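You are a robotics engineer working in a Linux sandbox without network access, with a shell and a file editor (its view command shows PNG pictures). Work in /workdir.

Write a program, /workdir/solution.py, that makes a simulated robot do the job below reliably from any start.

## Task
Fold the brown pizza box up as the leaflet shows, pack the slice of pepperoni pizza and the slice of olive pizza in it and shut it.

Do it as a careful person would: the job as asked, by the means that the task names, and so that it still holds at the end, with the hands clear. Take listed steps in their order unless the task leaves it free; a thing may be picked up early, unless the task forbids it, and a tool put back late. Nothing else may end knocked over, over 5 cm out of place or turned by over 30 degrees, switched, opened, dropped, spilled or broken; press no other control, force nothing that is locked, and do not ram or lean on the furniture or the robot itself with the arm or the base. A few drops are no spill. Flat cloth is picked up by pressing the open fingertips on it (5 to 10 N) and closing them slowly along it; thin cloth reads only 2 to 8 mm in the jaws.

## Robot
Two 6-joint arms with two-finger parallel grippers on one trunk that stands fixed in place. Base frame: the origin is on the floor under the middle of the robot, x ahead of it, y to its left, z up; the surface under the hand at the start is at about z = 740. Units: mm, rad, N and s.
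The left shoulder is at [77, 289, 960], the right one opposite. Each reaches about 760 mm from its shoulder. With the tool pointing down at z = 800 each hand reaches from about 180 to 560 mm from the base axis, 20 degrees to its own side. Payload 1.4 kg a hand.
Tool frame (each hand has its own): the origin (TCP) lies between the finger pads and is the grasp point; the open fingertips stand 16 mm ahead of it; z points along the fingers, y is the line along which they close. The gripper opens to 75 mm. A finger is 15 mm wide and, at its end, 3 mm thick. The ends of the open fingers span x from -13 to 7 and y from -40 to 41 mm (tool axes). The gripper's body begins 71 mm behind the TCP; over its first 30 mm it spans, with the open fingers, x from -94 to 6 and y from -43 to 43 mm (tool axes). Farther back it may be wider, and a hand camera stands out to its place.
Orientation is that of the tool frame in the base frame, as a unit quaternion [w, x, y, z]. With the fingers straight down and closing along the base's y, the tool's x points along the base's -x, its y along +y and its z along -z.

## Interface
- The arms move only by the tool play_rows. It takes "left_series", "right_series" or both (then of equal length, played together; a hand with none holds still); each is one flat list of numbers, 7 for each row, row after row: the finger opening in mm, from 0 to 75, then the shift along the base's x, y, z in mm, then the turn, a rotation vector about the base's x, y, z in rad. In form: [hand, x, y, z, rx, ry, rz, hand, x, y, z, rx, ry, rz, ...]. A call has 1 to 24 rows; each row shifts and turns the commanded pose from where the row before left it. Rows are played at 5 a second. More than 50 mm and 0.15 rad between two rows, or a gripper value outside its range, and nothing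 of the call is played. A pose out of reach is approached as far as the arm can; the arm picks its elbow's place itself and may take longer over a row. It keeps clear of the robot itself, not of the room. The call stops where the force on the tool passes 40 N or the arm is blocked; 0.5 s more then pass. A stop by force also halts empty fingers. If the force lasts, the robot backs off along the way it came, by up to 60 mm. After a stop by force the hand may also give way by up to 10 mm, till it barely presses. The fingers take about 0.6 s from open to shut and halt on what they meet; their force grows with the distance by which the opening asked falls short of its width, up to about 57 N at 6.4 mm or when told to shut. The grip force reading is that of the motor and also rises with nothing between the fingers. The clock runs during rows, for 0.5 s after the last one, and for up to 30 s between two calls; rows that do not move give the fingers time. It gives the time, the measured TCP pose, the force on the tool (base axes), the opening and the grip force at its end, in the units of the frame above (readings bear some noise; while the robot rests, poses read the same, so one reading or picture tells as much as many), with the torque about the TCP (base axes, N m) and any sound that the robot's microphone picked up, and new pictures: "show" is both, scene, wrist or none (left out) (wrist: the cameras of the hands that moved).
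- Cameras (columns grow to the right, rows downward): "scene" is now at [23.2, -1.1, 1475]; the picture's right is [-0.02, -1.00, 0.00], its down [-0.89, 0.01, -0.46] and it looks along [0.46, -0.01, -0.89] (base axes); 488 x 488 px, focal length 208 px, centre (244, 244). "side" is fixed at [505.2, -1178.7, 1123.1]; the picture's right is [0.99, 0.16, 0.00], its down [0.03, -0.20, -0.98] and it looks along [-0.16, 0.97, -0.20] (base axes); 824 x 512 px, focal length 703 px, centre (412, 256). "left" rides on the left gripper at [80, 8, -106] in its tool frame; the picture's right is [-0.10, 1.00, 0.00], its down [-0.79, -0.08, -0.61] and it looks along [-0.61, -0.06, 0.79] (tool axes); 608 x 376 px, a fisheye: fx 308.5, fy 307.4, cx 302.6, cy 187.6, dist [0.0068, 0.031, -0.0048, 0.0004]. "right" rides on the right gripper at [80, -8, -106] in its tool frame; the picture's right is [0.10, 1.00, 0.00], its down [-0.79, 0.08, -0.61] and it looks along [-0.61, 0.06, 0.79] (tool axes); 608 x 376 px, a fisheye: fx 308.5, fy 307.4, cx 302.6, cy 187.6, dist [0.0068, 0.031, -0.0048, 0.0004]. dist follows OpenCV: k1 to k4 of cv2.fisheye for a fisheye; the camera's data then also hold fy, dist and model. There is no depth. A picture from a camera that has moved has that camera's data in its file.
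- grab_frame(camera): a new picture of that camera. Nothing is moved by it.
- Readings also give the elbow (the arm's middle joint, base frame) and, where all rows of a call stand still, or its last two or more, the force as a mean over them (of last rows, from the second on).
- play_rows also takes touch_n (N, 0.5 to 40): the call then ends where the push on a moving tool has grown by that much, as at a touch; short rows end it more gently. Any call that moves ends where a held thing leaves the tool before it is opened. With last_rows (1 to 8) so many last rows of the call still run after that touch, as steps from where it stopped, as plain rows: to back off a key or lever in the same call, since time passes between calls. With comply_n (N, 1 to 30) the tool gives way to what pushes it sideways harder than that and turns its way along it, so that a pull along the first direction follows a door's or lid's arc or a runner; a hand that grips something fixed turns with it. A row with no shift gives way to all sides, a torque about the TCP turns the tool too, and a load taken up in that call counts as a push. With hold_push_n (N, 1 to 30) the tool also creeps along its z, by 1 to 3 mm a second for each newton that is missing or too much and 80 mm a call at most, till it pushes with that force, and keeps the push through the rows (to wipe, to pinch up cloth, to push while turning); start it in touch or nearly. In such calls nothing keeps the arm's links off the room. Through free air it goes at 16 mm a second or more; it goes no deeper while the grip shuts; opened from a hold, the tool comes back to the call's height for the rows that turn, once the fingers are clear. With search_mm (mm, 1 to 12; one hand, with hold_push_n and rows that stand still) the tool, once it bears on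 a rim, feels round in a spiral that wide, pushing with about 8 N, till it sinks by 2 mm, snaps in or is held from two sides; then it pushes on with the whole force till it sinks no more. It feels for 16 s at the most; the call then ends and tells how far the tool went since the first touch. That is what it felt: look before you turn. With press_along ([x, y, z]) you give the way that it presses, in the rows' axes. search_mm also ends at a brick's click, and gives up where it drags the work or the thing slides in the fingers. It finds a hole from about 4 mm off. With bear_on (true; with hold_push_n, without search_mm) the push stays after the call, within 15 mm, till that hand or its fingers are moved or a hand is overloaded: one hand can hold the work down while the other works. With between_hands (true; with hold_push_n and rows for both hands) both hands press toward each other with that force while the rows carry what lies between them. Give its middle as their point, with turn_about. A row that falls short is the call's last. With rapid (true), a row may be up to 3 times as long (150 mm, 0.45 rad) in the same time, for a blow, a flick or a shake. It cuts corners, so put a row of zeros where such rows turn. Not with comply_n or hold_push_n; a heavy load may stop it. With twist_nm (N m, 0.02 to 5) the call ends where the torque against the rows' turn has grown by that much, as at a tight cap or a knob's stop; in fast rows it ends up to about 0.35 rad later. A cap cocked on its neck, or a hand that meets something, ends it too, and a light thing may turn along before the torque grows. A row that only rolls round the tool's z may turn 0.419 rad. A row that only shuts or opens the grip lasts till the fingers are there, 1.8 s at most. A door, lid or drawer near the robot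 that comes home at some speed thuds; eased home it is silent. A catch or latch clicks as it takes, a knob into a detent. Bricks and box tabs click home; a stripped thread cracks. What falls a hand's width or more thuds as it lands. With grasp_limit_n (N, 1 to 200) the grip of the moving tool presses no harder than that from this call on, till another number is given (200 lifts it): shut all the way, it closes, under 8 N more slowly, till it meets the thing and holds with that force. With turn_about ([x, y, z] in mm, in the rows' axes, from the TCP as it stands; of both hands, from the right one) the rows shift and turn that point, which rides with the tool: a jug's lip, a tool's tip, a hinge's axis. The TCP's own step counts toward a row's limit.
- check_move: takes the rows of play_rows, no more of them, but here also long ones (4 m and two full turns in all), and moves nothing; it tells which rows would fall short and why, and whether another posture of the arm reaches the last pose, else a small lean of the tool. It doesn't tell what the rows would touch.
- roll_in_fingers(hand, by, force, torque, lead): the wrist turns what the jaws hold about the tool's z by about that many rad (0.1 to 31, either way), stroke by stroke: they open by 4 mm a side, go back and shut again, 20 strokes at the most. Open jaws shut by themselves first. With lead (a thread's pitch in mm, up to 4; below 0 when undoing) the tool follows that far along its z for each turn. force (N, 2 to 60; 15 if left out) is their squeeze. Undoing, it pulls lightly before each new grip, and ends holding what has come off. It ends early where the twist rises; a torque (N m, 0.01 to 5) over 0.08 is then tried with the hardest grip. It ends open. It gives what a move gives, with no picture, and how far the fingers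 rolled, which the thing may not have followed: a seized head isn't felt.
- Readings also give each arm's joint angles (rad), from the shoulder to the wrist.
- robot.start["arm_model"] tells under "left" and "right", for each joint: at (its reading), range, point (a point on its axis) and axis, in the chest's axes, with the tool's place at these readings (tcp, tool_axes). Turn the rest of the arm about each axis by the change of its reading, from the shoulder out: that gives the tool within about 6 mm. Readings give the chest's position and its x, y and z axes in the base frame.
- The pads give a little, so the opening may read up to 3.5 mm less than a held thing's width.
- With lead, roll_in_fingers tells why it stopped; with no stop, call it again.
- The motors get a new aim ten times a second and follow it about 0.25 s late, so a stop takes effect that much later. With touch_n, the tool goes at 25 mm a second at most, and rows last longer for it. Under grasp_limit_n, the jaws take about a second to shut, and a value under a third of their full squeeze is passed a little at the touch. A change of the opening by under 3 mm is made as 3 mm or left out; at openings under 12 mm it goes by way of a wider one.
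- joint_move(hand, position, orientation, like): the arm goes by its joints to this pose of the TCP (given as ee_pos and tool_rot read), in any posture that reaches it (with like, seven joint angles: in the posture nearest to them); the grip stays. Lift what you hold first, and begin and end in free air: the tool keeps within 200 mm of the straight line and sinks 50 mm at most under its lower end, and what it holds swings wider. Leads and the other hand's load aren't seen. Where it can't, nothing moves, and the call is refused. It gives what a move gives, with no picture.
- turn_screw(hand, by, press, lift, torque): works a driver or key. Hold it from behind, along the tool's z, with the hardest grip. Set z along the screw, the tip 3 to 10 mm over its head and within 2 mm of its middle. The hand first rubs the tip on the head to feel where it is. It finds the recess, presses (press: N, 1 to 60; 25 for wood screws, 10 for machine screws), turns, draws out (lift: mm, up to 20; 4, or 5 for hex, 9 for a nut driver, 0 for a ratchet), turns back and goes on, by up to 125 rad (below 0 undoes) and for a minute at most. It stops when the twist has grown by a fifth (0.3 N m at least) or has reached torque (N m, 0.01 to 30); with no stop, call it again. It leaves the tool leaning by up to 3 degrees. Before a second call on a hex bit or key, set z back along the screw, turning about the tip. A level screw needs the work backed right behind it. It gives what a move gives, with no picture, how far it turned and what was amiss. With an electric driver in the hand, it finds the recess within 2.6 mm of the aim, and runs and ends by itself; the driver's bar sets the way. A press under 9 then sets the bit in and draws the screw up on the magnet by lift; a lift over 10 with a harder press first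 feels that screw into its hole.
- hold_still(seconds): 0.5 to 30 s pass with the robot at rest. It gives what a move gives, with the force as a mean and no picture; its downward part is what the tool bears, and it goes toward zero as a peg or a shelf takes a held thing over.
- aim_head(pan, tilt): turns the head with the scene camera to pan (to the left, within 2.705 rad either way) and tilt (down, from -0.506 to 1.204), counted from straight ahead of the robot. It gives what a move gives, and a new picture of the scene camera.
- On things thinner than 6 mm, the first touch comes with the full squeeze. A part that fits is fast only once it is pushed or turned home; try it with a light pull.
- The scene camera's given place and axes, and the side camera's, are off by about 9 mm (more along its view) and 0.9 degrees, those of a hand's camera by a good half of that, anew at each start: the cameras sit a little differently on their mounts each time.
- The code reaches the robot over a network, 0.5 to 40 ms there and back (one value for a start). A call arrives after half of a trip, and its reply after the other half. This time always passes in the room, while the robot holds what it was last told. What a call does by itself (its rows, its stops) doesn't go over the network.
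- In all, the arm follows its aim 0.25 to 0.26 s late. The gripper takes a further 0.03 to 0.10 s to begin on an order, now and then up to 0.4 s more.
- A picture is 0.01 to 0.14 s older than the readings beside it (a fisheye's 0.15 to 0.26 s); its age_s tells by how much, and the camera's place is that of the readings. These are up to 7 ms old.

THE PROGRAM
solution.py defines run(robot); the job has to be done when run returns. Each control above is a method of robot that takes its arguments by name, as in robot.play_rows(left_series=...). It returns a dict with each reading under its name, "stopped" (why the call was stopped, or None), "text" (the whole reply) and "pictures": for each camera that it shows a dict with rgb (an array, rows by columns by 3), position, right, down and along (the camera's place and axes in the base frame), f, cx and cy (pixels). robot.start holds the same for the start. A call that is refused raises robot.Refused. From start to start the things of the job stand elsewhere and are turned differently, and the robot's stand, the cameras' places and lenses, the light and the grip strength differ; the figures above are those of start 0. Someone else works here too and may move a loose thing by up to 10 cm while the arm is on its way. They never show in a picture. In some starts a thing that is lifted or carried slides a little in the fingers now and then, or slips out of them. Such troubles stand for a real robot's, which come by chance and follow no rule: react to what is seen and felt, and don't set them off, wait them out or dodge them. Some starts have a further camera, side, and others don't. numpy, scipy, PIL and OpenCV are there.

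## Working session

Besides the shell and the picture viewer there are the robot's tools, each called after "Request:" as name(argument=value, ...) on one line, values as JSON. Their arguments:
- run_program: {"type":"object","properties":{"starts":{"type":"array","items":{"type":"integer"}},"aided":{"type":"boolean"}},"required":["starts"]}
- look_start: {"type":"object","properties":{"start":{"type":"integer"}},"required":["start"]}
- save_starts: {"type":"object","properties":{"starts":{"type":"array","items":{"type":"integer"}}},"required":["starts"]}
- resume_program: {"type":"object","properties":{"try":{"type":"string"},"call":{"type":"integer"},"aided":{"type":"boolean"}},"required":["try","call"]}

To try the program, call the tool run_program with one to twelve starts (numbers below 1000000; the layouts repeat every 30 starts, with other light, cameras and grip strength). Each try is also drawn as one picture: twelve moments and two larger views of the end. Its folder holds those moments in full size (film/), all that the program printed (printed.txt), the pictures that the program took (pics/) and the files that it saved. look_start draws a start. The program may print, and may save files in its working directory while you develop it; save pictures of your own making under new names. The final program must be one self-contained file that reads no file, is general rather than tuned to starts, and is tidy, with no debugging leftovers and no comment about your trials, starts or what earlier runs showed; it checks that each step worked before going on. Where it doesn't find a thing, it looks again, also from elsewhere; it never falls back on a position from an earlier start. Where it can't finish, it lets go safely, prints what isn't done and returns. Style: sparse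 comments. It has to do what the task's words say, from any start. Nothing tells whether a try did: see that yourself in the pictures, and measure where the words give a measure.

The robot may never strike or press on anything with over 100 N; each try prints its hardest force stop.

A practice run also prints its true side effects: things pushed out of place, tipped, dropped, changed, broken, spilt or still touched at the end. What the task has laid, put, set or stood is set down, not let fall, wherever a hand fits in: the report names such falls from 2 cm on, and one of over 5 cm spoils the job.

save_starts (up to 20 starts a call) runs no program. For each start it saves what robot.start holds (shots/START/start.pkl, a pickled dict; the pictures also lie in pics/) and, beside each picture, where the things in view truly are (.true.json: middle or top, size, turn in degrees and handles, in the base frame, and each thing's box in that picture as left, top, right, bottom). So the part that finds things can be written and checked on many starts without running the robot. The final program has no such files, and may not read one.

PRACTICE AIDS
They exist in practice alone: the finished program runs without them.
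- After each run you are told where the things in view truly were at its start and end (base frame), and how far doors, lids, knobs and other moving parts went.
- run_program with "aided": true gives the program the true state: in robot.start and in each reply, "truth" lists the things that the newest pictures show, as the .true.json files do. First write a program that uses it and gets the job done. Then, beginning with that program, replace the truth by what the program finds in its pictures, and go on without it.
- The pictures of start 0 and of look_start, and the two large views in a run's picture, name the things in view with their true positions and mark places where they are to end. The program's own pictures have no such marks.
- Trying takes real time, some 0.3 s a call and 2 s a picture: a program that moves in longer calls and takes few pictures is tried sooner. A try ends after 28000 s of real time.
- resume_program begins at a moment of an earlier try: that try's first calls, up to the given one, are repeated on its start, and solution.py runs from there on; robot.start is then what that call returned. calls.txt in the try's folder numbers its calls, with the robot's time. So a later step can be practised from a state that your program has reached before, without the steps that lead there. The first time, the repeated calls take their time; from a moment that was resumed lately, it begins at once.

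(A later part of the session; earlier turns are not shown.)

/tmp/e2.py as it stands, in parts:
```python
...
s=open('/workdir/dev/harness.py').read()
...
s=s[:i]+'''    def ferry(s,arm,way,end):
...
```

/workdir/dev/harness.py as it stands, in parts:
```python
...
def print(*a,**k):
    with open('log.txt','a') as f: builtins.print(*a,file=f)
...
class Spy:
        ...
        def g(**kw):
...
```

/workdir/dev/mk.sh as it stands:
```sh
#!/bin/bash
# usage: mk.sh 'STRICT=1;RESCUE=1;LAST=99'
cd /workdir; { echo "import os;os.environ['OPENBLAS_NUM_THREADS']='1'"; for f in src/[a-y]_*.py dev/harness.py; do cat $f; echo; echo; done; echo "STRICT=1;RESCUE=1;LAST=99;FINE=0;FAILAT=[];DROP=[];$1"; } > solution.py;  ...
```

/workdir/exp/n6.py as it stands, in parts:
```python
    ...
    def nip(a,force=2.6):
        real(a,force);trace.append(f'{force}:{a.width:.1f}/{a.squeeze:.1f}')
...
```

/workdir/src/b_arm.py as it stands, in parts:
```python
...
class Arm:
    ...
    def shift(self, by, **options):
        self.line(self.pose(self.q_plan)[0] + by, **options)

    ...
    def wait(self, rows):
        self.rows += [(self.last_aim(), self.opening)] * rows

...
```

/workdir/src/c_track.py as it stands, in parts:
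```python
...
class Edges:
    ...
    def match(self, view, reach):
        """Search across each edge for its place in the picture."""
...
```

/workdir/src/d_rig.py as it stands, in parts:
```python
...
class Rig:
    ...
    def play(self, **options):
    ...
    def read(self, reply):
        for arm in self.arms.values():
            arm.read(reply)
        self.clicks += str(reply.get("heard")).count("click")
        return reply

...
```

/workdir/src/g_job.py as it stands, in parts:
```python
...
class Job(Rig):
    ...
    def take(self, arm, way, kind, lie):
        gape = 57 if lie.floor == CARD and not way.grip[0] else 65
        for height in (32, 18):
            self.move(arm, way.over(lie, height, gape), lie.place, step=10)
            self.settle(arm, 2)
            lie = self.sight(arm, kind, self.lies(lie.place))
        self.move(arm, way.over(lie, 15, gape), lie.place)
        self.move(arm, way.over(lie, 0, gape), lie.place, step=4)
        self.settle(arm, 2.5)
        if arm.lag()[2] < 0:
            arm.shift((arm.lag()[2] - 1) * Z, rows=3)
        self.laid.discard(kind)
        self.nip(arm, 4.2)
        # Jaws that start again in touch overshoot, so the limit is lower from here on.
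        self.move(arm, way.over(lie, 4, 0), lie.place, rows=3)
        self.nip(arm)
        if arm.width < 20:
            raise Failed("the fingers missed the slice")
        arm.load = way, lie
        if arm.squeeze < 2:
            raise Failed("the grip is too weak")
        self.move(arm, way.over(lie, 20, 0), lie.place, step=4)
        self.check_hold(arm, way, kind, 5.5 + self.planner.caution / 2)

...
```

```bash
cd /workdir && cp old/final4.py solution.py; for s in 298 317; do echo $s; grep -h "^T \|^! " runs/138_start$s/log.txt | cut -c1-110; done; grep -h "^T " runs/138_start{253,254,267,272,274,250}/log.txt | sed -E 's/^T [po] [^ ]* [^ ]* [^ ]* //; s/4.2://; s/2.6://; s/ y[0-9-]+ end / /' | tr '\n' ';' | fold -w 220
```

```text
298
T p 0.0 8.0 0.0 4.2:34.3/7.8 2.6:34.7/6.9 y10 end 34.7/7.2 t1
T p 0.0 8.0 0.0 4.2:36.3/4.2 2.6:36.3/4.5 y9 end 36.3/4.9 t1
T p 0.0 8.0 0.0 4.2:37.4/3.0 2.6:37.4/3.1 y10 end 37.4/3.1 t1
T p 0.0 8.0 0.0 4.2:35.9/4.6 2.6:35.9/4.0 y10 end 35.9/3.6 t0
T p 0.0 8.0 0.0 4.2:36.3/3.9 2.6:36.3/3.9 y9 end 36.3/3.6 t1
T p 0.0 8.0 0.0 4.2:34.7/6.3 2.6:34.7/6.0 y9 end 34.7/5.7 t1
T p 0.0 8.0 0.0 4.2:33.5/8.3 2.6:34.3/6.9 y10 end 34.3/7.2 t1
T p 0.0 8.0 0.0 4.2:36.7/2.9 2.6:36.7/3.4 y9 end 36.7/2.8 t1
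T o 0.0 8.0 0.0 4.2:40.6/2.2 2.6:40.6/2.0 y10 end 40.6/2.8 t1
T o 0.0 8.0 0.0 4.2:39.8/3.1 2.6:39.8/2.8 y9 end 39.8/2.4 t1
T o 0.0 8.0 0.0 4.2:38.2/4.5 2.6:38.2/4.4 y9 end 38.2/4.6 t1
T o 0.0 8.0 0.0 4.2:37.4/4.0 2.6:37.4/3.7 y8 end 37.4/4.2 t1
T o 0.0 8.0 -4.0 4.2:39.8/4.0 2.6:39.8/3.3 y10 end 39.8/3.3 t3
T o 0.0 8.0 0.0 4.2:37.4/3.9 2.6:37.4/4.5 y7 end 37.4/3.6 t1
T o 0.0 8.0 -4.0 4.2:38.2/3.4 2.6:38.2/3.6 y7 end 38.2/3.4 t1
T o 0.0 8.0 0.0 4.2:37.4/5.3 2.6:37.4/4.6 y9 end 37.4/4.5 t1
317
T p 0.0 8.0 0.0 4.2:39.2/4.8 2.6:39.2/4.2 y9 end 39.2/5.1 t1
T p 0.0 8.0 0.0 4.2:37.0/8.1 2.6:37.4/6.8 y8 end 37.4/6.8 t0
T p 0.0 8.0 0.0 4.2:39.6/5.6 2.6:39.6/5.8 y10 end 39.6/5.3 t1
T p 0.0 8.0 0.0 4.2:37.6/5.9 2.6:37.6/5.6 y8 end 37.6/6.1 t0
T p 0.0 8.0 0.0 4.2:39.6/4.4 2.6:39.6/4.7 y9 end 39.6/4.4 t1
T p 0.0 8.0 0.0 4.2:39.2/5.1 2.6:39.2/6.1 y10 end 39.2/5.1 t0
T p 0.0 8.0 0.0 4.2:37.2/6.8 2.6:37.4/6.1 y9 end 37.2/6.2 t1
T p 0.0 8.0 0.0 4.2:37.2/5.8 2.6:37.2/6.5 y8 end 37.2/5.9 t1
T o 180.0 8.0 0.0 4.2:46.4/5.9 2.6:46.2/5.0 y6 end 46.2/5.1 t1
T o 180.0 8.0 0.0 4.2:46.0/5.6 2.6:45.8/3.8 y6 end 45.8/4.2 t0
T o 180.0 8.0 0.0 4.2:46.0/6.0 2.6:45.8/4.0 y6 end 45.8/3.6 t1
! 325 stopped in row 11 (right hand): the force on the tool passed its limit at 40 N (the readings are from af
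T o 180.0 8.0 0.0 FAIL stopped in row 11 (rig
T o 180.0 8.0 0.0 4.2:44.4/3.5 2.6:44.2/1.6 FAIL the grip is too weak 2.6:44.2/2.0
T o 180.0 8.0 0.0 4.2:44.6/3.5 2.6:44.4/2.0 y7 end 44.4/2.5 t0
T o 180.0 8.0 0.0 4.2:43.2/4.7 2.6:43.2/4.0 y8 end 43.2/5.0 t0
T o 180.0 8.0 0.0 4.2:42.2/3.8 2.6:42.2/3.4 y6 end 42.2/3.8 t1
45.2/4.0 45.2/4.3 45.2/4.1 t1;45.9/4.4 45.8/4.2 45.8/4.3 t0;45.1/5.5 45.1/5.5 45.1/5.4 t1;48.2/3.3 48.2/3.2 48.2/3.2 t0;46.1/3.0 46.2/3.7 46.1/4.4 t0;45.8/4.6 45.8/4.4 45.8/5.2 t0;45.1/4.1 45.1/4.0 45.1/4.3 t0;45.2/4.0 4
5.2/3.1 45.2/4.0 t0;37.9/6.3 37.9/5.1 FAIL stopped in row 7 (righ 2.6:0.0/39.3;35.8/7.5 36.4/6.4 36.4/6.2 t0;37.7/6.4 37.7/6.0 37.7/5.9 t0;36.8/8.2 37.7/5.6 37.7/7.0 t0;39.1/5.4 39.1/5.4 39.1/5.8 t1;42.0/2.8 42.0/3.0 42.
0/3.6 t1;39.1/4.3 39.1/4.0 39.1/3.4 t0;39.2/2.9 39.2/3.0 39.2/3.2 t0;39.1/3.9 39.1/3.4 39.1/3.9 t1;36.5/6.9 36.5/6.2 36.5/6.4 t1;37.6/4.5 37.6/5.1 37.6/5.2 t1;39.5/4.0 39.5/4.2 39.5/4.4 t1;38.8/4.5 38.8/4.8 38.8/4.5 t0;3
8.8/3.6 38.8/3.9 38.8/3.6 t1;39.5/3.9 39.5/4.0 39.5/3.6 t1;38.8/4.2 38.8/4.7 38.8/4.8 t1;46.7/2.7 46.7/2.8 46.7/3.5 t0;46.4/3.2 46.4/3.4 46.4/3.6 t0;45.2/3.5 45.2/3.6 45.2/3.9 t0;46.7/3.2 46.7/3.6 46.7/2.7 t1;44.8/4.3 44
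.8/4.6 44.8/4.1 t1;47.5/3.3 47.5/3.5 47.5/3.2 t0;44.8/4.1 44.8/4.0 44.8/4.3 t0;45.2/5.4 45.2/4.6 45.2/5.2 t0;T pepperoni out of reach;37.2/7.5 38.2/6.1 38.2/6.2 t0;39.5/4.4 39.5/4.6 39.5/4.7 t0;40.0/4.3 40.0/4.0 40.0/4.9
 t0;41.9/3.3 41.9/3.1 41.9/4.0 t0;41.6/2.3 41.6/3.4 41.6/2.8 t0;41.6/3.0 41.6/3.2 41.6/2.6 t1;38.7/5.1 38.7/4.7 38.7/4.4 t1;38.5/7.2 38.7/6.7 38.7/5.9 t1;46.8/3.9 46.8/4.3 46.8/4.2 t1;46.1/3.7 46.1/4.3 46.1/4.6 t0;47.2/4
.8 47.2/4.7 47.2/4.7 t1;46.1/3.8 46.1/3.8 46.1/3.9 t0;47.2/5.2 47.2/5.1 47.2/4.7 t1;47.9/3.6 47.9/3.3 47.9/3.4 t0;47.9/3.3 48.2/4.0 48.2/3.4 t0;46.4/4.1 46.4/3.5 46.1/2.1 t3;T olive out of reach;44.6/3.6 44.6/3.9 FAIL st
opped in row 6 (righ 2.6:0.0/0.0;44.9/5.7 44.9/6.2 44.9/6.6 t0;45.2/4.6 45.2/4.9 45.2/4.5 t0 FAIL stopped in row 2 (righ 2.6:0.0/24.2;44.6/7.6 44.9/6.5 44.9/6.5 t0;45.2/4.7 45.2/4.1 45.2/4.8 t0;45.5/3.7 45.5/3.8 45.5/4.0
 t0;46.5/3.5 46.5/4.5 46.5/4.0 t0;46.5/3.4 46.5/3.0 46.5/3.5 t0;41.6/4.2 41.6/3.7 41.6/3.6 t0;38.9/5.5 38.9/6.0 38.9/6.3 t0;38.9/7.6 39.6/6.4 39.6/6.1 t1;39.6/6.3 39.6/6.3 39.6/6.8 t0;39.3/7.0 39.6/6.8 39.6/6.8 t0;38.6/7
.4 39.3/6.5 39.3/6.3 t0;42.2/4.0 42.2/3.2 42.2/3.8 t0;39.3/5.7 39.3/5.7 39.3/5.7 t0;42.6/5.1 42.6/5.0 42.6/5.1 t1;42.9/4.6 42.9/4.8 42.9/4.6 t1;42.9/3.5 42.9/3.8 42.9/4.4 t0;42.9/4.0 42.9/4.0 42.9/4.0 t1;44.5/3.3 44.5/2.
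9 44.5/3.4 t1;41.8/4.6 41.8/4.3 41.8/4.4 t1;41.0/4.6 41.0/5.2 41.0/4.9 t1;42.2/4.5 42.2/4.3 42.2/4.8 t1;41.4/5.6 41.8/5.2 FAIL the slice hangs loose 2.6:41.4/5.4;41.4/4.1 41.4/4.0 41.4/4.4 t1;41.4/3.5 41.4/3.5 41.4/3.6 t
1;42.2/3.1 42.2/2.8 42.2/3.4 t1;42.9/2.7 42.9/3.0 42.9/3.0 t1;41.8/4.7 41.8/4.8 41.8/4.2 t1;42.9/3.6 42.9/4.2 42.9/3.5 t1;39.5/5.5 39.5/5.3 39.5/5.8 t1;
```

```bash
cd /workdir && for k in o p; do for f in runs/137_*/log.txt; do grep "^[VT] $k" $f | awk 'BEGIN{f=1} /^T/{f=1;next} f{sub(/.*:/,"");printf "%s ",$0;f=0}'; echo -n "| "; done; echo; done; awk '$1>=312 && $1<=345 || ($1=="!" && $2>=312 && $2<=345) || /^  [SG]3[1-4]/' runs/138_start317/log.txt | sed -E 's/\|.*//' | cut -c1-150
```

```text
45.6/3.7 49.0/3.4 45.9/5.2 45.0/4.1 48.7/2.9 | 43.3/4.4 42.2/4.1 42.9/4.3 42.9/4.7 44.8/3.1 | 46.2/4.4 43.4/6.7 43.8/5.5 45.5/4.5 45.8/4.3 | 45.9/2.6 45.2/2.5 43.2/4.0 43.0/4.2 44.7/2.4 | 40.6/4.4 38.4/6.7 39.4/6.4 39.0/6.4 42.9/5.8 | 39.5/4.1 40.4/4.8 39.6/3.9 38.9/3.7 37.1/4.6 | 39.0/4.2 39.0/3.7 39.4/2.5 39.8/3.3 39.8/2.6 | 44.6/4.3 46.0/3.3 45.4/4.9 45.8/4.8 45.2/4.9 | 
36.0/7.0 40.3/2.1 36.3/6.8 36.9/3.5 36.9/3.7 | 41.8/4.8 42.9/3.2 42.9/3.1 39.1/4.1 36.9/6.4 | 39.5/5.9 42.7/6.1 39.2/6.2 39.2/6.3 43.8/2.2 | 39.9/3.2 38.7/4.9 39.0/4.9 39.0/4.8 39.8/5.1 | 42.2/7.0 41.9/6.5 45.4/5.6 45.8/3.6 48.0/3.1 | 45.6/2.5 45.0/3.6 43.2/4.4 45.4/5.0 45.6/3.4 | 36.7/6.2 39.8/2.6 36.7/5.7 35.9/3.2 33.9/5.7 | 40.0/4.4 42.8/3.3 42.2/3.1 43.6/1.9 39.8/4.0 | 
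  S312 olive 0.91 of2 floor 12 tilt 0 [ 385.3 -203.1 -112.2] err [ 2.3  0.4 -0.1] 12.0 0
    313 take:2643 r[ 106. -395. 43.] lag[ 0.7 -0.5 2.9] w66.8 g0.1 F[-0. 0. 1.] 
    314 take:2643 r[ 111. -395. 44.] lag[-3.7 -0.4 1.6] w66.8 g0.1 F[ 1. 0. -1.] 
    315 take:2643 r[ 110. -396. 44.] lag[-2. 0.1 1.6] w66.8 g0.0 F[ 1. 1. -0.] 
    316 take:2643 r[ 108. -396. 45.] lag[0.1 0.6 0.9] w66.8 g0.0 F[ 3. 1. -1.] 
    317 sight:2591 r[ 108. -396. 45.] lag[0.1 0.6 0.9] w66.8 g0.1 F[ 1. 1. -1.] 
  G318 olive 0.91 of1 floor 12 tilt 0 moved [-1.5  1.  -0. ] err [ 3.7  1.4 -0.1] 12.0 0
    319 take:2643 r[ 107. -396. 29.] lag[2.2 0.5 3.2] w66.8 g0.0 F[-1. -1. 1.] 
    320 take:2643 r[ 111. -394. 31.] lag[-2.1 -1.4 1.1] w66.8 g0.0 F[ 1. 0. -1.] 
    321 take:2643 r[ 108. -396. 31.] lag[1.5 0.4 1. ] w66.8 g0.1 F[ 1. 1. -1.] 
    322 sight:2591 r[ 108. -396. 31.] lag[1.5 0.4 1. ] w66.8 g0.0 F[ 1. 0. -1.] 
  G323 olive 0.91 of1 floor 12 tilt 0 moved [ 0.8  0.1 -0.9] err [ 3.6  0.6 -1. ] 12.0 0
    324 take:2647 r[ 107. -396. 13.] lag[1.3 0.5 1.1] w66.8 g0.0 F[-1. -1. 3.] 
! 325 stopped in row 11 (right hand): the force on the tool passed its limit at 40 N (the readings are from after th
    325 nip:1266 r[ 108. -396. 13.] lag[0.2 0.7 1. ] w43.0 g12.2 F[ 0. -0. 6.] 
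    328 let_go:2812 r[ 106. -394. 92.] lag[-1.4 0.4 -3.5] w65.2 g0.1 F[-0. 1. -1.] 
    329 travel:1274 r[ 97. -395. 84.] lag[ 2.8 1.6 -3.3] w70.2 g0.1 F[ 1. 0. -0.] 
    330 spot_slices:2515 r[ 98. -395. 84.] lag[ 1.6 1.3 -3.3] w70.2 g0.1 F[ 1. 0. -0.] 
  S331 olive 0.86 of2 floor 12 tilt 0 [ 386.2 -202.9 -111.7] err [ 3.2 -0.3  0.4] 12.0 0
    332 take:2643 r[ 103. -396. 44.] lag[4.8 0.8 2. ] w64.2 g0.1 F[-0. 0. 1.] 
    333 take:2643 r[ 104. -397. 43.] lag[3.3 1.2 2.7] w64.2 g0.1 F[-1. -0. -0.] 
    334 take:2643 r[ 109. -395. 46.] lag[-0.8 0.2 -0.5] w64.2 g0.0 F[-2. -1. -0.] 
    335 sight:2591 r[ 109. -395. 46.] lag[-0.6 0.3 -0.5] w64.2 g0.1 F[-1. -0. -0.] 
  G336 olive 0.88 of1 floor 12 tilt 0 moved [-1.  -0.1 -2. ] err [ 3.4  0.7 -1.6] 12.0 0
    337 take:2643 r[ 106. -396. 33.] lag[ 1.8 0.9 -1.1] w64.2 g0.0 F[-0. -0. 0.] 
    338 take:2643 r[ 108. -395. 31.] lag[-0.1 0.5 1.4] w64.2 g0.2 F[-1. -1. 0.] 
    339 sight:2591 r[ 108. -395. 31.] lag[-0.1 0.5 1.4] w64.2 g0.1 F[-1. -0. 0.] 
  G340 olive 0.88 of1 floor 12 tilt 0 moved [ 1.7 -0.9  1.2] err [ 1.9 -0.5 -0.4] 12.0 0
    341 take:2647 r[ 105. -397. 13.] lag[1.8 1.1 1.2] w64.2 g0.0 F[ 0. -0. 0.] 
    342 nip:1266 r[ 106. -397. 13.] lag[0.5 1.3 0.9] w44.4 g3.5 F[-0. -0. 2.] 
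    343 nip:1266 r[ 109. -396. 22.] lag[-2.9 0.4 -4.1] w44.2 g1.6 F[-0. -0. -1.] 
    344 nip:1266 r[ 109. -396. 22.] lag[-2.9 0.4 -4.1] w44.2 g2.0 F[-0. -0. -1.] 
    345 lay:2675 r[ 111. -395. 34.] lag[-4.1 -0. -3.6] w44.2 g1.7 F[-0. -1. -1.] 
```

```bash
cd /workdir && cat > dev/gz.py <<'E'
import sys,glob,re,numpy as np
for f in sorted(glob.glob(f'runs/{sys.argv[1]}_*/log.txt')):
    L=[]
    for l in open(f):
        m=re.match(r'\s+(\d+) (\w+):\d+.* r\[([^\]]*)\] lag\[([^\]]*)\] w([\d.]+) g([\d.]+) F\[([^\]]*)\]',l)
        if m: L.append((m[2],float(m[3].split()[2]),float(m[4].split()[2]),float(m[5]),float(m[6]),float(m[7].split()[2])))
    o=[]
    for a,b in zip(L,L[1:]):
        if b[0]=='nip' and a[3]>55 and b[3]<55: o.append(f'z{a[1]:.0f}F{a[5]:.0f}>{b[5]:.0f}:{b[4]}'.replace('-0','0'))
    print(f[14:17],*o[::int(sys.argv[2])])
E
python3 dev/gz.py 138 1; python3 dev/gz.py 137 8
```

```text
250 z15F0>0:5.1 z14F0>0:4.6 z14F1>1:3.5 z15F1>1:4.0 z17F0>2:3.3 z14F2>1:4.6 z17F1>0:4.6 z13F1>0:4.5 z15F1>2:5.6 z14F-1>2:4.1 z14F0>2:3.5 z15F1>3:3.1 z15F1>3:2.7 z16F2>1:4.7 z15F1>2:3.6 z16F0>3:5.5
253 z14F0>1:4.0 z14F1>1:4.4 z15F1>2:5.5 z15F1>1:3.3 z16F0>1:3.0 z15F1>1:4.6 z15F1>2:4.1 z15F0>1:4.0 z15F0>3:6.3 z14F1>1:7.5 z15F1>3:6.4 z15F1>4:8.2 z14F0>1:5.4 z13F1>1:2.8 z14F1>2:4.3 z14F2>2:2.9
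254 z16F1>3:3.9 z15F1>3:6.9 z14F1>1:4.5 z15F0>2:4.0 z15F1>2:4.5 z14F1>2:3.6 z14F0>2:3.9 z15F1>2:4.2 z16F1>1:2.7 z15F1>1:3.2 z13F0>1:3.5 z13F1>1:3.2 z15F0>1:4.3 z13F0>1:3.3 z14F0>0:4.1 z14F1>1:5.4
267 z15F1>3:7.5 z12F-1>0:4.4 z13F1>1:4.3 z14F0>1:3.3 z13F0>2:2.3 z15F2>3:3.0 z16F0>1:5.1 z16F0>2:7.2
272 z17F2>1:3.9 z16F1>1:3.7 z16F1>3:4.8 z15F1>1:3.8 z18F2>1:5.2 z17F2>1:3.6 z18F1>2:3.3 z17F2>4:4.1
274 z14F1>1:3.6 z15F1>3:5.7 z14F0>0:4.6 z15F0>2:7.6 z15F1>1:4.7 z14F1>1:3.7 z15F1>0:3.5 z14F0>1:3.4 z14F1>2:4.2 z13F1>1:5.5 z14F0>2:7.6 z15F1>1:6.3 z15F1>3:7.0 z15F0>2:7.4 z15F1>2:4.0 z14F0>2:5.7
298 z16F0>6:7.8 z14F1>2:4.2 z15F1>3:3.0 z14F0>2:4.6 z15F1>2:3.9 z14F0>2:6.3 z14F0>3:8.3 z15F1>2:2.9 z15F2>3:2.2 z16F1>2:3.1 z15F0>4:4.5 z14F2>2:4.0 z15F3>2:4.0 z14F1>2:3.9 z16F1>1:3.4 z16F1>2:5.3
317 z14F1>1:4.8 z15F1>1:8.1 z13F-1>2:5.6 z15F0>5:5.9 z13F0>0:4.4 z13F1>2:5.1 z13F1>0:6.8 z14F2>4:5.8 z13F1>3:5.9 z13F3>4:5.6 z13F3>4:6.0 z13F3>6:12.2 z13F0>2:3.5 z13F1>2:3.5 z15F0>2:4.7 z13F0>1:3.8
239 z14F1>0:7.0 z14F2>0:2.1 z14F0>0:6.8 z14F-1>0:3.5 z15F0>0:3.7 z14F-1>0:3.7 z14F-1>0:3.4 z13F0>0:5.2 z13F-1>0:4.1 z14F0>0:2.9
250 z15F0>0:4.8 z15F0>0:3.2 z15F-1>0:3.1 z15F-1>0:4.1 z15F0>0:6.4 z15F0>0:4.4 z13F-1>0:4.1 z13F0>0:4.3 z14F0>0:4.7 z13F-1>0:3.1
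251 z12F-1>0:5.9 z13F0>0:6.1 z13F-1>0:6.2 z13F-1>0:6.3 z14F0>0:2.2 z13F0>0:4.4 z13F0>0:6.7 z13F0>0:5.5 z14F0>0:4.5 z14F-1>0:4.3
257 z14F0>0:3.2 z14F-1>0:4.9 z14F0>0:4.9 z13F-1>0:4.8 z14F0>0:5.1 z14F-1>0:2.6 z14F-1>0:2.5 z15F-1>0:4.0 z14F-1>0:4.2 z14F-1>0:2.4
264 z15F0>0:7.0 z15F0>0:6.5 z15F-1>0:5.6 z15F-1>0:3.6 z16F-1>0:3.1 z14F0>0:4.4 z16F0>0:6.7 z13F0>0:6.4 z14F0>0:6.4 z13F-1>0:5.8
275 z14F-1>0:2.5 z15F-1>0:3.6 z14F-1>0:4.4 z14F-1>0:5.0 z15F-1>0:3.4 z13F-1>0:4.1 z15F-1>0:4.8 z13F-1>0:3.9 z14F-1>0:3.7 z15F-1>0:4.6
298 z13F0>0:6.2 z13F1>0:2.6 z15F-1>0:5.7 z16F-1>0:3.2 z13F0>0:5.7 z17F-1>0:4.2 z13F-1>0:3.7 z15F0>0:2.5 z14F-1>0:3.3 z13F-1>0:2.6
317 z14F-1>0:4.4 z14F-1>0:3.3 z13F-1>0:3.1 z13F-1>0:1.9 z13F0>0:4.0 z14F-1>0:4.3 z15F0>0:3.3 z16F-1>0:4.9 z16F-1>0:4.8 z15F-1>0:4.9
```

```bash
cd /workdir
python3 - <<'E'
p='src/g_job.py';s=open(p).read()
old='''        self.laid.discard(kind)
        self.nip(arm, 4.2)
'''
new='''        arm.shift(1.5 * Z, rows=2)
        arm.wait(3)
        self.play()
        self.laid.discard(kind)
        self.nip(arm, 4.2)
'''
assert old in s;open(p,'w').write(s.replace(old,new))
E
dev/mk.sh "STRICT=0;RESCUE=0;N=12
$(cat exp/n6.py)"
```

```text
(no output)
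```

Request:
run_program(starts=[298,317,253,274,264,251], aided=true)

```text
start 298: the program ran to its end; ended at 953 s after 644 calls; force stops 0; side effects: none; picture: runs/139_start298/film.png
truly, at the start (base frame, mm): brown pizza box middle [394.0, 239.0, 741.0], turned 26.0 degrees; slice of pepperoni pizza middle [422.0, -131.0, 761.0], turned -159.0 degrees; brown pizza box inside top [394.0, 241.0, 743.0], turned 26.0 degrees; slice of olive pizza middle [513.0, -75.0, 761.0], turned 23.0 degrees; brown pizza box left side middle [295.0, 191.0, 741.0], turned to 0.0 degrees (shut 90.0, open 0.0); brown pizza box left back ear middle [244.0, 294.0, 741.0], turned to 0.0 degrees (shut 90.0, open 0.0); brown pizza box back wall middle [344.0, 343.0, 741.0], turned to -0.0 degrees (shut 90.0, open 0.0); brown pizza box left front ear middle [346.0, 85.0, 741.0], turned to -0.0 degrees (shut 90.0, open 0.0); brown pizza box front wall middle [445.0, 135.0, 741.0], turned to -0.0 degrees (shut 90.0, open 0.0); wooden serving board middle [468.0, -103.0, 746.0], turned -59.0 degrees; brown pizza box wall top middle [457.0, 110.0, 741.0], turned to -0.0 degrees (shut 90.0, open 0.0); brown pizza box right side middle [494.0, 288.0, 741.0], turned to -0.0 degrees (shut 90.0, open 0.0); brown pizza box inner wall middle [469.0, 86.0, 741.0], turned to 0.0 degrees (shut 90.0, open 0.0); brown pizza box right back ear middle [443.0, 391.0, 741.0], turned to 0.0 degrees (shut 90.0, open 0.0); brown pizza box right front ear middle [545.0, 182.0, 741.0], turned to -0.0 degrees (shut 90.0, open 0.0); brown pizza box left lid wing middle [203.0, 401.0, 741.0], turned to 0.0 degrees (shut 90.0, open 0.0)
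truly, at the end (base frame, mm): brown pizza box middle [394.0, 239.0, 741.0], turned 26.0 degrees; slice of pepperoni pizza middle [414.0, -130.0, 761.0], turned -161.0 degrees; brown pizza box inside top [394.0, 241.0, 743.0], turned 26.0 degrees; slice of olive pizza middle [529.0, -56.0, 761.0], turned 23.0 degrees; brown pizza box lid flap middle [249.0, 538.0, 741.0], turned to 0.0 degrees (shut 90.0, open 0.0); brown pizza box lid middle [295.0, 442.0, 741.0], turned to -0.0 degrees (shut 90.0, open 0.0); brown pizza box left lid wing middle [203.0, 401.0, 741.0], turned to 0.0 degrees (shut 90.0, open 0.0); brown pizza box right lid wing middle [384.0, 489.0, 741.0], turned to 0.0 degrees (shut 90.0, open 0.0); brown pizza box back wall middle [344.0, 343.0, 741.0], turned to -0.0 degrees (shut 90.0, open 0.0); brown pizza box left back ear middle [244.0, 294.0, 741.0], turned to 0.0 degrees (shut 90.0, open 0.0); brown pizza box right back ear middle [443.0, 391.0, 741.0], turned to 0.0 degrees (shut 90.0, open 0.0); brown pizza box left side middle [295.0, 191.0, 741.0], turned to 0.0 degrees (shut 90.0, open 0.0); brown pizza box right side middle [494.0, 288.0, 741.0], turned to -0.0 degrees (shut 90.0, open 0.0)
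truly, parts that move: brown pizza box left side turns from 90 (shut) to 0 (open) degrees: 0 at the start, 0 to 0 on the way, 0 at the end; brown pizza box left back ear turns from 90 (shut) to 0 (open) degrees: 0 at the start, 0 to 0 on the way, 0 at the end; brown pizza box back wall turns from 90 (shut) to 0 (open) degrees: -0 at the start, -0 to -0 on the way, -0 at the end; brown pizza box left front ear turns from 90 (shut) to 0 (open) degrees: -0 at the start, -0 to -0 on the way, -0 at the end; brown pizza box front wall turns from 90 (shut) to 0 (open) degrees: -0 at the start, -0 to -0 on the way, -0 at the end; brown pizza box wall top turns from 90 (shut) to 0 (open) degrees: -0 at the start, -0 to -0 on the way, -0 at the end; brown pizza box right side turns from 90 (shut) to 0 (open) degrees: -0 at the start, -0 to -0 on the way, -0 at the end; brown pizza box inner wall turns from 90 (shut) to 0 (open) degrees: 0 at the start, 0 to 0 on the way, 0 at the end

start 317: the program ran to its end; ended at 973 s after 703 calls; force stops 0; side effects: none; picture: runs/139_start317/film.png
truly, at the start (base frame, mm): brown pizza box middle [309.0, 186.0, 741.0], turned -5.0 degrees; slice of pepperoni pizza middle [401.0, -115.0, 761.0], turned 65.0 degrees; brown pizza box inside top [309.0, 188.0, 743.0], turned -5.0 degrees; slice of olive pizza middle [374.0, -219.0, 761.0], turned -113.0 degrees; brown pizza box right side middle [419.0, 176.0, 741.0], turned to 0.0 degrees (shut 90.0, open 0.0); brown pizza box back wall middle [319.0, 301.0, 741.0], turned to -0.0 degrees (shut 90.0, open 0.0); brown pizza box right back ear middle [429.0, 291.0, 741.0], turned to 0.0 degrees (shut 90.0, open 0.0); brown pizza box left side middle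 [199.0, 196.0, 741.0], turned to 0.0 degrees (shut 90.0, open 0.0); brown pizza box front wall middle [299.0, 71.0, 741.0], turned to -0.0 degrees (shut 90.0, open 0.0); brown pizza box left back ear middle [209.0, 310.0, 741.0], turned to 0.0 degrees (shut 90.0, open 0.0); brown pizza box right front ear middle [409.0, 60.0, 741.0], turned to -0.0 degrees (shut 90.0, open 0.0); brown pizza box wall top middle [297.0, 43.0, 741.0], turned to -0.0 degrees (shut 90.0, open 0.0); brown pizza box inner wall middle [294.0, 17.0, 741.0], turned to 0.0 degrees (shut 90.0, open 0.0); brown pizza box left front ear middle [189.0, 79.0, 741.0], turned to -0.0 degrees (shut 90.0, open 0.0); brown pizza box lid middle [329.0, 411.0, 741.0], turned to 0.0 degrees (shut 90.0, open 0.0); brown pizza box right lid wing middle [429.0, 406.0, 741.0], turned to 0.0 degrees (shut 90.0, open 0.0)
truly, at the end (base frame, mm): brown pizza box middle [309.0, 186.0, 741.0], turned -5.0 degrees; slice of pepperoni pizza middle [402.0, -108.0, 761.0], turned 61.0 degrees; brown pizza box inside top [309.0, 188.0, 743.0], turned -5.0 degrees; slice of olive pizza middle [377.0, -235.0, 761.0], turned -109.0 degrees; brown pizza box left lid wing middle [229.0, 423.0, 741.0], turned to 0.0 degrees (shut 90.0, open 0.0); brown pizza box lid flap middle [338.0, 517.0, 741.0], turned to 0.0 degrees (shut 90.0, open 0.0); brown pizza box lid middle [329.0, 411.0, 741.0], turned to 0.0 degrees (shut 90.0, open 0.0); brown pizza box left back ear middle [209.0, 310.0, 741.0], turned to 0.0 degrees (shut 90.0, open 0.0); brown pizza box back wall middle [319.0, 301.0, 741.0], turned to -0.0 degrees (shut 90.0, open 0.0); brown pizza box right lid wing middle [429.0, 406.0, 741.0], turned to 0.0 degrees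 (shut 90.0, open 0.0); brown pizza box right back ear middle [429.0, 291.0, 741.0], turned to 0.0 degrees (shut 90.0, open 0.0); brown pizza box left side middle [199.0, 196.0, 741.0], turned to 0.0 degrees (shut 90.0, open 0.0); wooden serving board middle [388.0, -167.0, 746.0], turned 165.0 degrees; brown pizza box right side middle [419.0, 176.0, 741.0], turned to 0.0 degrees (shut 90.0, open 0.0)
truly, parts that move: brown pizza box right side turns from 90 (shut) to 0 (open) degrees: 0 at the start, 0 to 0 on the way, 0 at the end; brown pizza box back wall turns from 90 (shut) to 0 (open) degrees: -0 at the start, -0 to -0 on the way, -0 at the end; brown pizza box right back ear turns from 90 (shut) to 0 (open) degrees: 0 at the start, 0 to 0 on the way, 0 at the end; brown pizza box left side turns from 90 (shut) to 0 (open) degrees: 0 at the start, 0 to 0 on the way, 0 at the end; brown pizza box front wall turns from 90 (shut) to 0 (open) degrees: -0 at the start, -0 to -0 on the way, -0 at the end; brown pizza box left back ear turns from 90 (shut) to 0 (open) degrees: 0 at the start, 0 to 0 on the way, 0 at the end; brown pizza box right front ear turns from 90 (shut) to 0 (open) degrees: -0 at the start, -0 to -0 on the way, -0 at the end; brown pizza box wall top turns from 90 (shut) to 0 (open) degrees: -0 at the start, -0 to -0 on the way, -0 at the end

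start 253: the program ran to its end; ended at 892 s after 601 calls; force stops 0; side effects: none; picture: runs/139_start253/film.png
truly, at the start (base frame, mm): brown pizza box middle [407.0, 174.0, 741.0], turned 21.0 degrees; slice of pepperoni pizza middle [371.0, -225.0, 761.0], turned -85.0 degrees; brown pizza box inside top [406.0, 176.0, 743.0], turned 21.0 degrees; slice of olive pizza middle [342.0, -122.0, 761.0], turned 97.0 degrees; wooden serving board middle [357.0, -174.0, 746.0], turned 15.0 degrees; brown pizza box left side middle [304.0, 134.0, 741.0], turned to 0.0 degrees (shut 90.0, open 0.0); brown pizza box left front ear middle [347.0, 25.0, 741.0], turned to -0.0 degrees (shut 90.0, open 0.0); brown pizza box left back ear middle [262.0, 241.0, 741.0], turned to 0.0 degrees (shut 90.0, open 0.0); brown pizza box inner wall middle [469.0, 16.0, 741.0], turned to 0.0 degrees (shut 90.0, open 0.0); brown pizza box back wall middle [364.0, 282.0, 741.0], turned to -0.0 degrees (shut 90.0, open 0.0); brown pizza box front wall middle [449.0, 67.0, 741.0], turned to -0.0 degrees (shut 90.0, open 0.0); brown pizza box wall top middle [459.0, 41.0, 741.0], turned to -0.0 degrees (shut 90.0, open 0.0); brown pizza box right side middle [510.0, 215.0, 741.0], turned to 0.0 degrees (shut 90.0, open 0.0); brown pizza box left lid wing middle [229.0, 351.0, 741.0], turned to 0.0 degrees (shut 90.0, open 0.0); brown pizza box right back ear middle [467.0, 322.0, 741.0], turned to 0.0 degrees (shut 90.0, open 0.0); brown pizza box lid middle [324.0, 385.0, 741.0], turned to 0.0 degrees (shut 90.0, open 0.0)
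truly, at the end (base frame, mm): brown pizza box middle [407.0, 174.0, 741.0], turned 21.0 degrees; slice of pepperoni pizza middle [387.0, -214.0, 761.0], turned -87.0 degrees; brown pizza box inside top [406.0, 176.0, 743.0], turned 21.0 degrees; slice of olive pizza middle [372.0, -145.0, 761.0], turned 104.0 degrees; brown pizza box lid flap middle [285.0, 483.0, 741.0], turned to 0.0 degrees (shut 90.0, open 0.0); brown pizza box left lid wing middle [229.0, 351.0, 741.0], turned to 0.0 degrees (shut 90.0, open 0.0); brown pizza box lid middle [324.0, 385.0, 741.0], turned to 0.0 degrees (shut 90.0, open 0.0); brown pizza box right lid wing middle [416.0, 425.0, 741.0], turned to 0.0 degrees (shut 90.0, open 0.0); brown pizza box back wall middle [364.0, 282.0, 741.0], turned to -0.0 degrees (shut 90.0, open 0.0); brown pizza box left back ear middle [262.0, 241.0, 741.0], turned to 0.0 degrees (shut 90.0, open 0.0); brown pizza box right back ear middle [467.0, 322.0, 741.0], turned to 0.0 degrees (shut 90.0, open 0.0); wooden serving board middle [357.0, -174.0, 746.0], turned 15.0 degrees; brown pizza box left side middle [304.0, 134.0, 741.0], turned to 0.0 degrees (shut 90.0, open 0.0)
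truly, parts that move: brown pizza box left side turns from 90 (shut) to 0 (open) degrees: 0 at the start, 0 to 0 on the way, 0 at the end; brown pizza box left front ear turns from 90 (shut) to 0 (open) degrees: -0 at the start, -0 to -0 on the way, -0 at the end; brown pizza box left back ear turns from 90 (shut) to 0 (open) degrees: 0 at the start, 0 to 0 on the way, 0 at the end; brown pizza box inner wall turns from 90 (shut) to 0 (open) degrees: 0 at the start, 0 to 0 on the way, 0 at the end; brown pizza box back wall turns from 90 (shut) to 0 (open) degrees: -0 at the start, -0 to -0 on the way, -0 at the end; brown pizza box front wall turns from 90 (shut) to 0 (open) degrees: -0 at the start, -0 to -0 on the way, -0 at the end; brown pizza box wall top turns from 90 (shut) to 0 (open) degrees: -0 at the start, -0 to -0 on the way, -0 at the end; brown pizza box right side turns from 90 (shut) to 0 (open) degrees: 0 at the start, 0 to 0 on the way, 0 at the end

start 274: the program ran to its end; ended at 887 s after 591 calls; force stops 0; side effects: none; picture: runs/139_start274/film.png
truly, at the start (base frame, mm): brown pizza box middle [374.0, 93.0, 741.0], turned -25.0 degrees; slice of pepperoni pizza middle [311.0, -330.0, 761.0], turned -107.0 degrees; brown pizza box inside top [375.0, 95.0, 743.0], turned -25.0 degrees; slice of olive pizza middle [323.0, -224.0, 761.0], turned 75.0 degrees; wooden serving board middle [317.0, -277.0, 746.0], turned -7.0 degrees; brown pizza box left side middle [274.0, 141.0, 741.0], turned to 0.0 degrees (shut 90.0, open 0.0); brown pizza box front wall middle [324.0, -11.0, 741.0], turned to -0.0 degrees (shut 90.0, open 0.0); brown pizza box left front ear middle [224.0, 35.0, 741.0], turned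 to -0.0 degrees (shut 90.0, open 0.0); brown pizza box wall top middle [312.0, -36.0, 741.0], turned to -0.0 degrees (shut 90.0, open 0.0); brown pizza box inner wall middle [301.0, -60.0, 741.0], turned to 0.0 degrees (shut 90.0, open 0.0); brown pizza box right side middle [474.0, 46.0, 741.0], turned to 0.0 degrees (shut 90.0, open 0.0); brown pizza box back wall middle [424.0, 198.0, 741.0], turned to -0.0 degrees (shut 90.0, open 0.0); brown pizza box left back ear middle [324.0, 245.0, 741.0], turned to 0.0 degrees (shut 90.0, open 0.0); brown pizza box right front ear middle [423.0, -60.0, 741.0], turned to -0.0 degrees (shut 90.0, open 0.0); brown pizza box right back ear middle [523.0, 150.0, 741.0], turned to 0.0 degrees (shut 90.0, open 0.0); brown pizza box lid middle [471.0, 298.0, 741.0], turned to 0.0 degrees (shut 90.0, open 0.0)
truly, at the end (base frame, mm): brown pizza box middle [374.0, 93.0, 741.0], turned -25.0 degrees; slice of pepperoni pizza middle [360.0, -342.0, 761.0], turned -113.0 degrees; brown pizza box inside top [375.0, 95.0, 743.0], turned -25.0 degrees; slice of olive pizza middle [376.0, -230.0, 761.0], turned 76.0 degrees; brown pizza box left lid wing middle [382.0, 344.0, 741.0], turned to 0.0 degrees (shut 90.0, open 0.0); wooden serving board middle [317.0, -277.0, 746.0], turned -7.0 degrees; brown pizza box left back ear middle [324.0, 245.0, 741.0], turned to 0.0 degrees (shut 90.0, open 0.0); brown pizza box lid flap middle [517.0, 393.0, 741.0], turned to 0.0 degrees (shut 90.0, open 0.0); brown pizza box lid middle [471.0, 298.0, 741.0], turned to 0.0 degrees (shut 90.0, open 0.0); brown pizza box back wall middle [424.0, 198.0, 741.0], turned to -0.0 degrees (shut 90.0, open 0.0); brown pizza box left side middle [274.0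, 141.0, 741.0], turned to 0.0 degrees (shut 90.0, open 0.0)
truly, parts that move: brown pizza box left side turns from 90 (shut) to 0 (open) degrees: 0 at the start, 0 to 0 on the way, 0 at the end; brown pizza box front wall turns from 90 (shut) to 0 (open) degrees: -0 at the start, -0 to -0 on the way, -0 at the end; brown pizza box left front ear turns from 90 (shut) to 0 (open) degrees: -0 at the start, -0 to -0 on the way, -0 at the end; brown pizza box wall top turns from 90 (shut) to 0 (open) degrees: -0 at the start, -0 to -0 on the way, -0 at the end; brown pizza box inner wall turns from 90 (shut) to 0 (open) degrees: 0 at the start, 0 to 0 on the way, 0 at the end; brown pizza box right side turns from 90 (shut) to 0 (open) degrees: 0 at the start, 0 to 0 on the way, 0 at the end; brown pizza box back wall turns from 90 (shut) to 0 (open) degrees: -0 at the start, -0 to -0 on the way, -0 at the end; brown pizza box left back ear turns from 90 (shut) to 0 (open) degrees: 0 at the start, 0 to 0 on the way, 0 at the end

start 264: the program ran to its end; ended at 930 s after 638 calls; force stops 0; side effects: none; picture: runs/139_start264/film.png
truly, at the start (base frame, mm): brown pizza box middle [340.0, 199.0, 741.0], turned 7.0 degrees; slice of pepperoni pizza middle [507.0, -149.0, 761.0], turned -82.0 degrees; brown pizza box inside top [339.0, 201.0, 743.0], turned 7.0 degrees; slice of olive pizza middle [472.0, -48.0, 761.0], turned 100.0 degrees; brown pizza box right side middle [449.0, 213.0, 741.0], turned to 0.0 degrees (shut 90.0, open 0.0); brown pizza box front wall middle [353.0, 85.0, 741.0], turned to -0.0 degrees (shut 90.0, open 0.0); brown pizza box left side middle [230.0, 186.0, 741.0], turned to 0.0 degrees (shut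 90.0, open 0.0); brown pizza box back wall middle [326.0, 314.0, 741.0], turned to -0.0 degrees (shut 90.0, open 0.0); brown pizza box wall top middle [357.0, 57.0, 741.0], turned to -0.0 degrees (shut 90.0, open 0.0); brown pizza box right front ear middle [463.0, 96.0, 741.0], turned to -0.0 degrees (shut 90.0, open 0.0); brown pizza box left front ear middle [244.0, 70.0, 741.0], turned to -0.0 degrees (shut 90.0, open 0.0); brown pizza box right back ear middle [436.0, 327.0, 741.0], turned to 0.0 degrees (shut 90.0, open 0.0); brown pizza box inner wall middle [360.0, 31.0, 741.0], turned to 0.0 degrees (shut 90.0, open 0.0); brown pizza box left back ear middle [216.0, 301.0, 741.0], turned to 0.0 degrees (shut 90.0, open 0.0); brown pizza box lid middle [313.0, 424.0, 741.0], turned to 0.0 degrees (shut 90.0, open 0.0); brown pizza box right lid wing middle [412.0, 439.0, 741.0], turned to 0.0 degrees (shut 90.0, open 0.0)
truly, at the end (base frame, mm): brown pizza box middle [340.0, 199.0, 741.0], turned 7.0 degrees; slice of pepperoni pizza middle [520.0, -165.0, 761.0], turned -84.0 degrees; brown pizza box inside top [339.0, 201.0, 743.0], turned 7.0 degrees; slice of olive pizza middle [490.0, -32.0, 761.0], turned 98.0 degrees; brown pizza box left lid wing middle [212.0, 415.0, 741.0], turned to 0.0 degrees (shut 90.0, open 0.0); brown pizza box lid flap middle [300.0, 529.0, 741.0], turned to 0.0 degrees (shut 90.0, open 0.0); brown pizza box lid middle [313.0, 424.0, 741.0], turned to 0.0 degrees (shut 90.0, open 0.0); brown pizza box left back ear middle [216.0, 301.0, 741.0], turned to 0.0 degrees (shut 90.0, open 0.0); brown pizza box right lid wing middle [412.0, 439.0, 741.0], turned to 0.0 degrees (shut 90.0, open 0.0); brown pizza box back wall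 middle [326.0, 314.0, 741.0], turned to -0.0 degrees (shut 90.0, open 0.0); brown pizza box right back ear middle [436.0, 327.0, 741.0], turned to 0.0 degrees (shut 90.0, open 0.0); brown pizza box left side middle [230.0, 186.0, 741.0], turned to 0.0 degrees (shut 90.0, open 0.0); brown pizza box right side middle [449.0, 213.0, 741.0], turned to 0.0 degrees (shut 90.0, open 0.0)
truly, parts that move: brown pizza box right side turns from 90 (shut) to 0 (open) degrees: 0 at the start, 0 to 0 on the way, 0 at the end; brown pizza box front wall turns from 90 (shut) to 0 (open) degrees: -0 at the start, -0 to -0 on the way, -0 at the end; brown pizza box left side turns from 90 (shut) to 0 (open) degrees: 0 at the start, 0 to 0 on the way, 0 at the end; brown pizza box back wall turns from 90 (shut) to 0 (open) degrees: -0 at the start, -0 to -0 on the way, -0 at the end; brown pizza box wall top turns from 90 (shut) to 0 (open) degrees: -0 at the start, -0 to -0 on the way, -0 at the end; brown pizza box right front ear turns from 90 (shut) to 0 (open) degrees: -0 at the start, -0 to -0 on the way, -0 at the end; brown pizza box left front ear turns from 90 (shut) to 0 (open) degrees: -0 at the start, -0 to -0 on the way, -0 at the end; brown pizza box right back ear turns from 90 (shut) to 0 (open) degrees: 0 at the start, 0 to 0 on the way, 0 at the end

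start 251: the program ran to its end; ended at 958 s after 693 calls; force stops 0; side effects: none; picture: runs/139_start251/film.png
truly, at the start (base frame, mm): brown pizza box middle [357.0, 203.0, 741.0], turned -28.0 degrees; slice of pepperoni pizza middle [405.0, -140.0, 761.0], turned 128.0 degrees; brown pizza box inside top [358.0, 204.0, 743.0], turned -28.0 degrees; slice of olive pizza middle [486.0, -210.0, 761.0], turned -50.0 degrees; brown pizza box front wall middle [302.0, 101.0, 741.0], turned to -0.0 degrees (shut 90.0, open 0.0); brown pizza box left front ear middle [204.0, 152.0, 741.0], turned to -0.0 degrees (shut 90.0, open 0.0); brown pizza box left side middle [260.0, 256.0, 741.0], turned to 0.0 degrees (shut 90.0, open 0.0); brown pizza box wall top middle [289.0, 77.0, 741.0], turned to -0.0 degrees (shut 90.0, open 0.0); brown pizza box inner wall middle [276.0, 53.0, 741.0], turned to 0.0 degrees (shut 90.0, open 0.0); brown pizza box right front ear middle [398.0, 47.0, 741.0], turned to -0.0 degrees (shut 90.0, open 0.0); brown pizza box right side middle [454.0, 150.0, 741.0], turned to 0.0 degrees (shut 90.0, open 0.0); brown pizza box back wall middle [412.0, 305.0, 741.0], turned to -0.0 degrees (shut 90.0, open 0.0); brown pizza box left back ear middle [315.0, 357.0, 741.0], turned to 0.0 degrees (shut 90.0, open 0.0); brown pizza box right back ear middle [509.0, 252.0, 741.0], turned to 0.0 degrees (shut 90.0, open 0.0); brown pizza box lid middle [465.0, 402.0, 741.0], turned to 0.0 degrees (shut 90.0, open 0.0); brown pizza box left lid wing middle [378.0, 453.0, 741.0], turned to 0.0 degrees (shut 90.0, open 0.0)
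truly, at the end (base frame, mm): brown pizza box middle [357.0, 203.0, 741.0], turned -28.0 degrees; slice of pepperoni pizza middle [417.0, -115.0, 761.0], turned 133.0 degrees; brown pizza box inside top [358.0, 204.0, 743.0], turned -28.0 degrees; slice of olive pizza middle [533.0, -179.0, 761.0], turned -54.0 degrees; brown pizza box left lid wing middle [378.0, 453.0, 741.0], turned to 0.0 degrees (shut 90.0, open 0.0); brown pizza box left back ear middle [315.0, 357.0, 741.0], turned to 0.0 degrees (shut 90.0, open 0.0); brown pizza box left side middle [260.0, 256.0, 741.0], turned to 0.0 degrees (shut 90.0, open 0.0); brown pizza box lid middle [465.0, 402.0, 741.0], turned to 0.0 degrees (shut 90.0, open 0.0); brown pizza box back wall middle [412.0, 305.0, 741.0], turned to -0.0 degrees (shut 90.0, open 0.0); brown pizza box lid flap middle [515.0, 495.0, 741.0], turned to 0.0 degrees (shut 90.0, open 0.0); brown pizza box left front ear middle [204.0, 152.0, 741.0], turned to -0.0 degrees (shut 90.0, open 0.0); brown pizza box right lid wing middle [555.0, 357.0, 741.0], turned to 0.0 degrees (shut 90.0, open 0.0); brown pizza box right back ear middle [509.0, 252.0, 741.0], turned to 0.0 degrees (shut 90.0, open 0.0)
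truly, parts that move: brown pizza box front wall turns from 90 (shut) to 0 (open) degrees: -0 at the start, -0 to -0 on the way, -0 at the end; brown pizza box left front ear turns from 90 (shut) to 0 (open) degrees: -0 at the start, -0 to -0 on the way, -0 at the end; brown pizza box left side turns from 90 (shut) to 0 (open) degrees: 0 at the start, 0 to 0 on the way, 0 at the end; brown pizza box wall top turns from 90 (shut) to 0 (open) degrees: -0 at the start, -0 to -0 on the way, -0 at the end; brown pizza box inner wall turns from 90 (shut) to 0 (open) degrees: 0 at the start, 0 to 0 on the way, 0 at the end; brown pizza box right front ear turns from 90 (shut) to 0 (open) degrees: -0 at the start, -0 to -0 on the way, -0 at the end; brown pizza box right side turns from 90 (shut) to 0 (open) degrees: 0 at the start, 0 to 0 on the way, 0 at the end; brown pizza box back wall turns from 90 (shut) to 0 (open) degrees: -0 at the start, -0 to -0 on the way, -0 at the end
```

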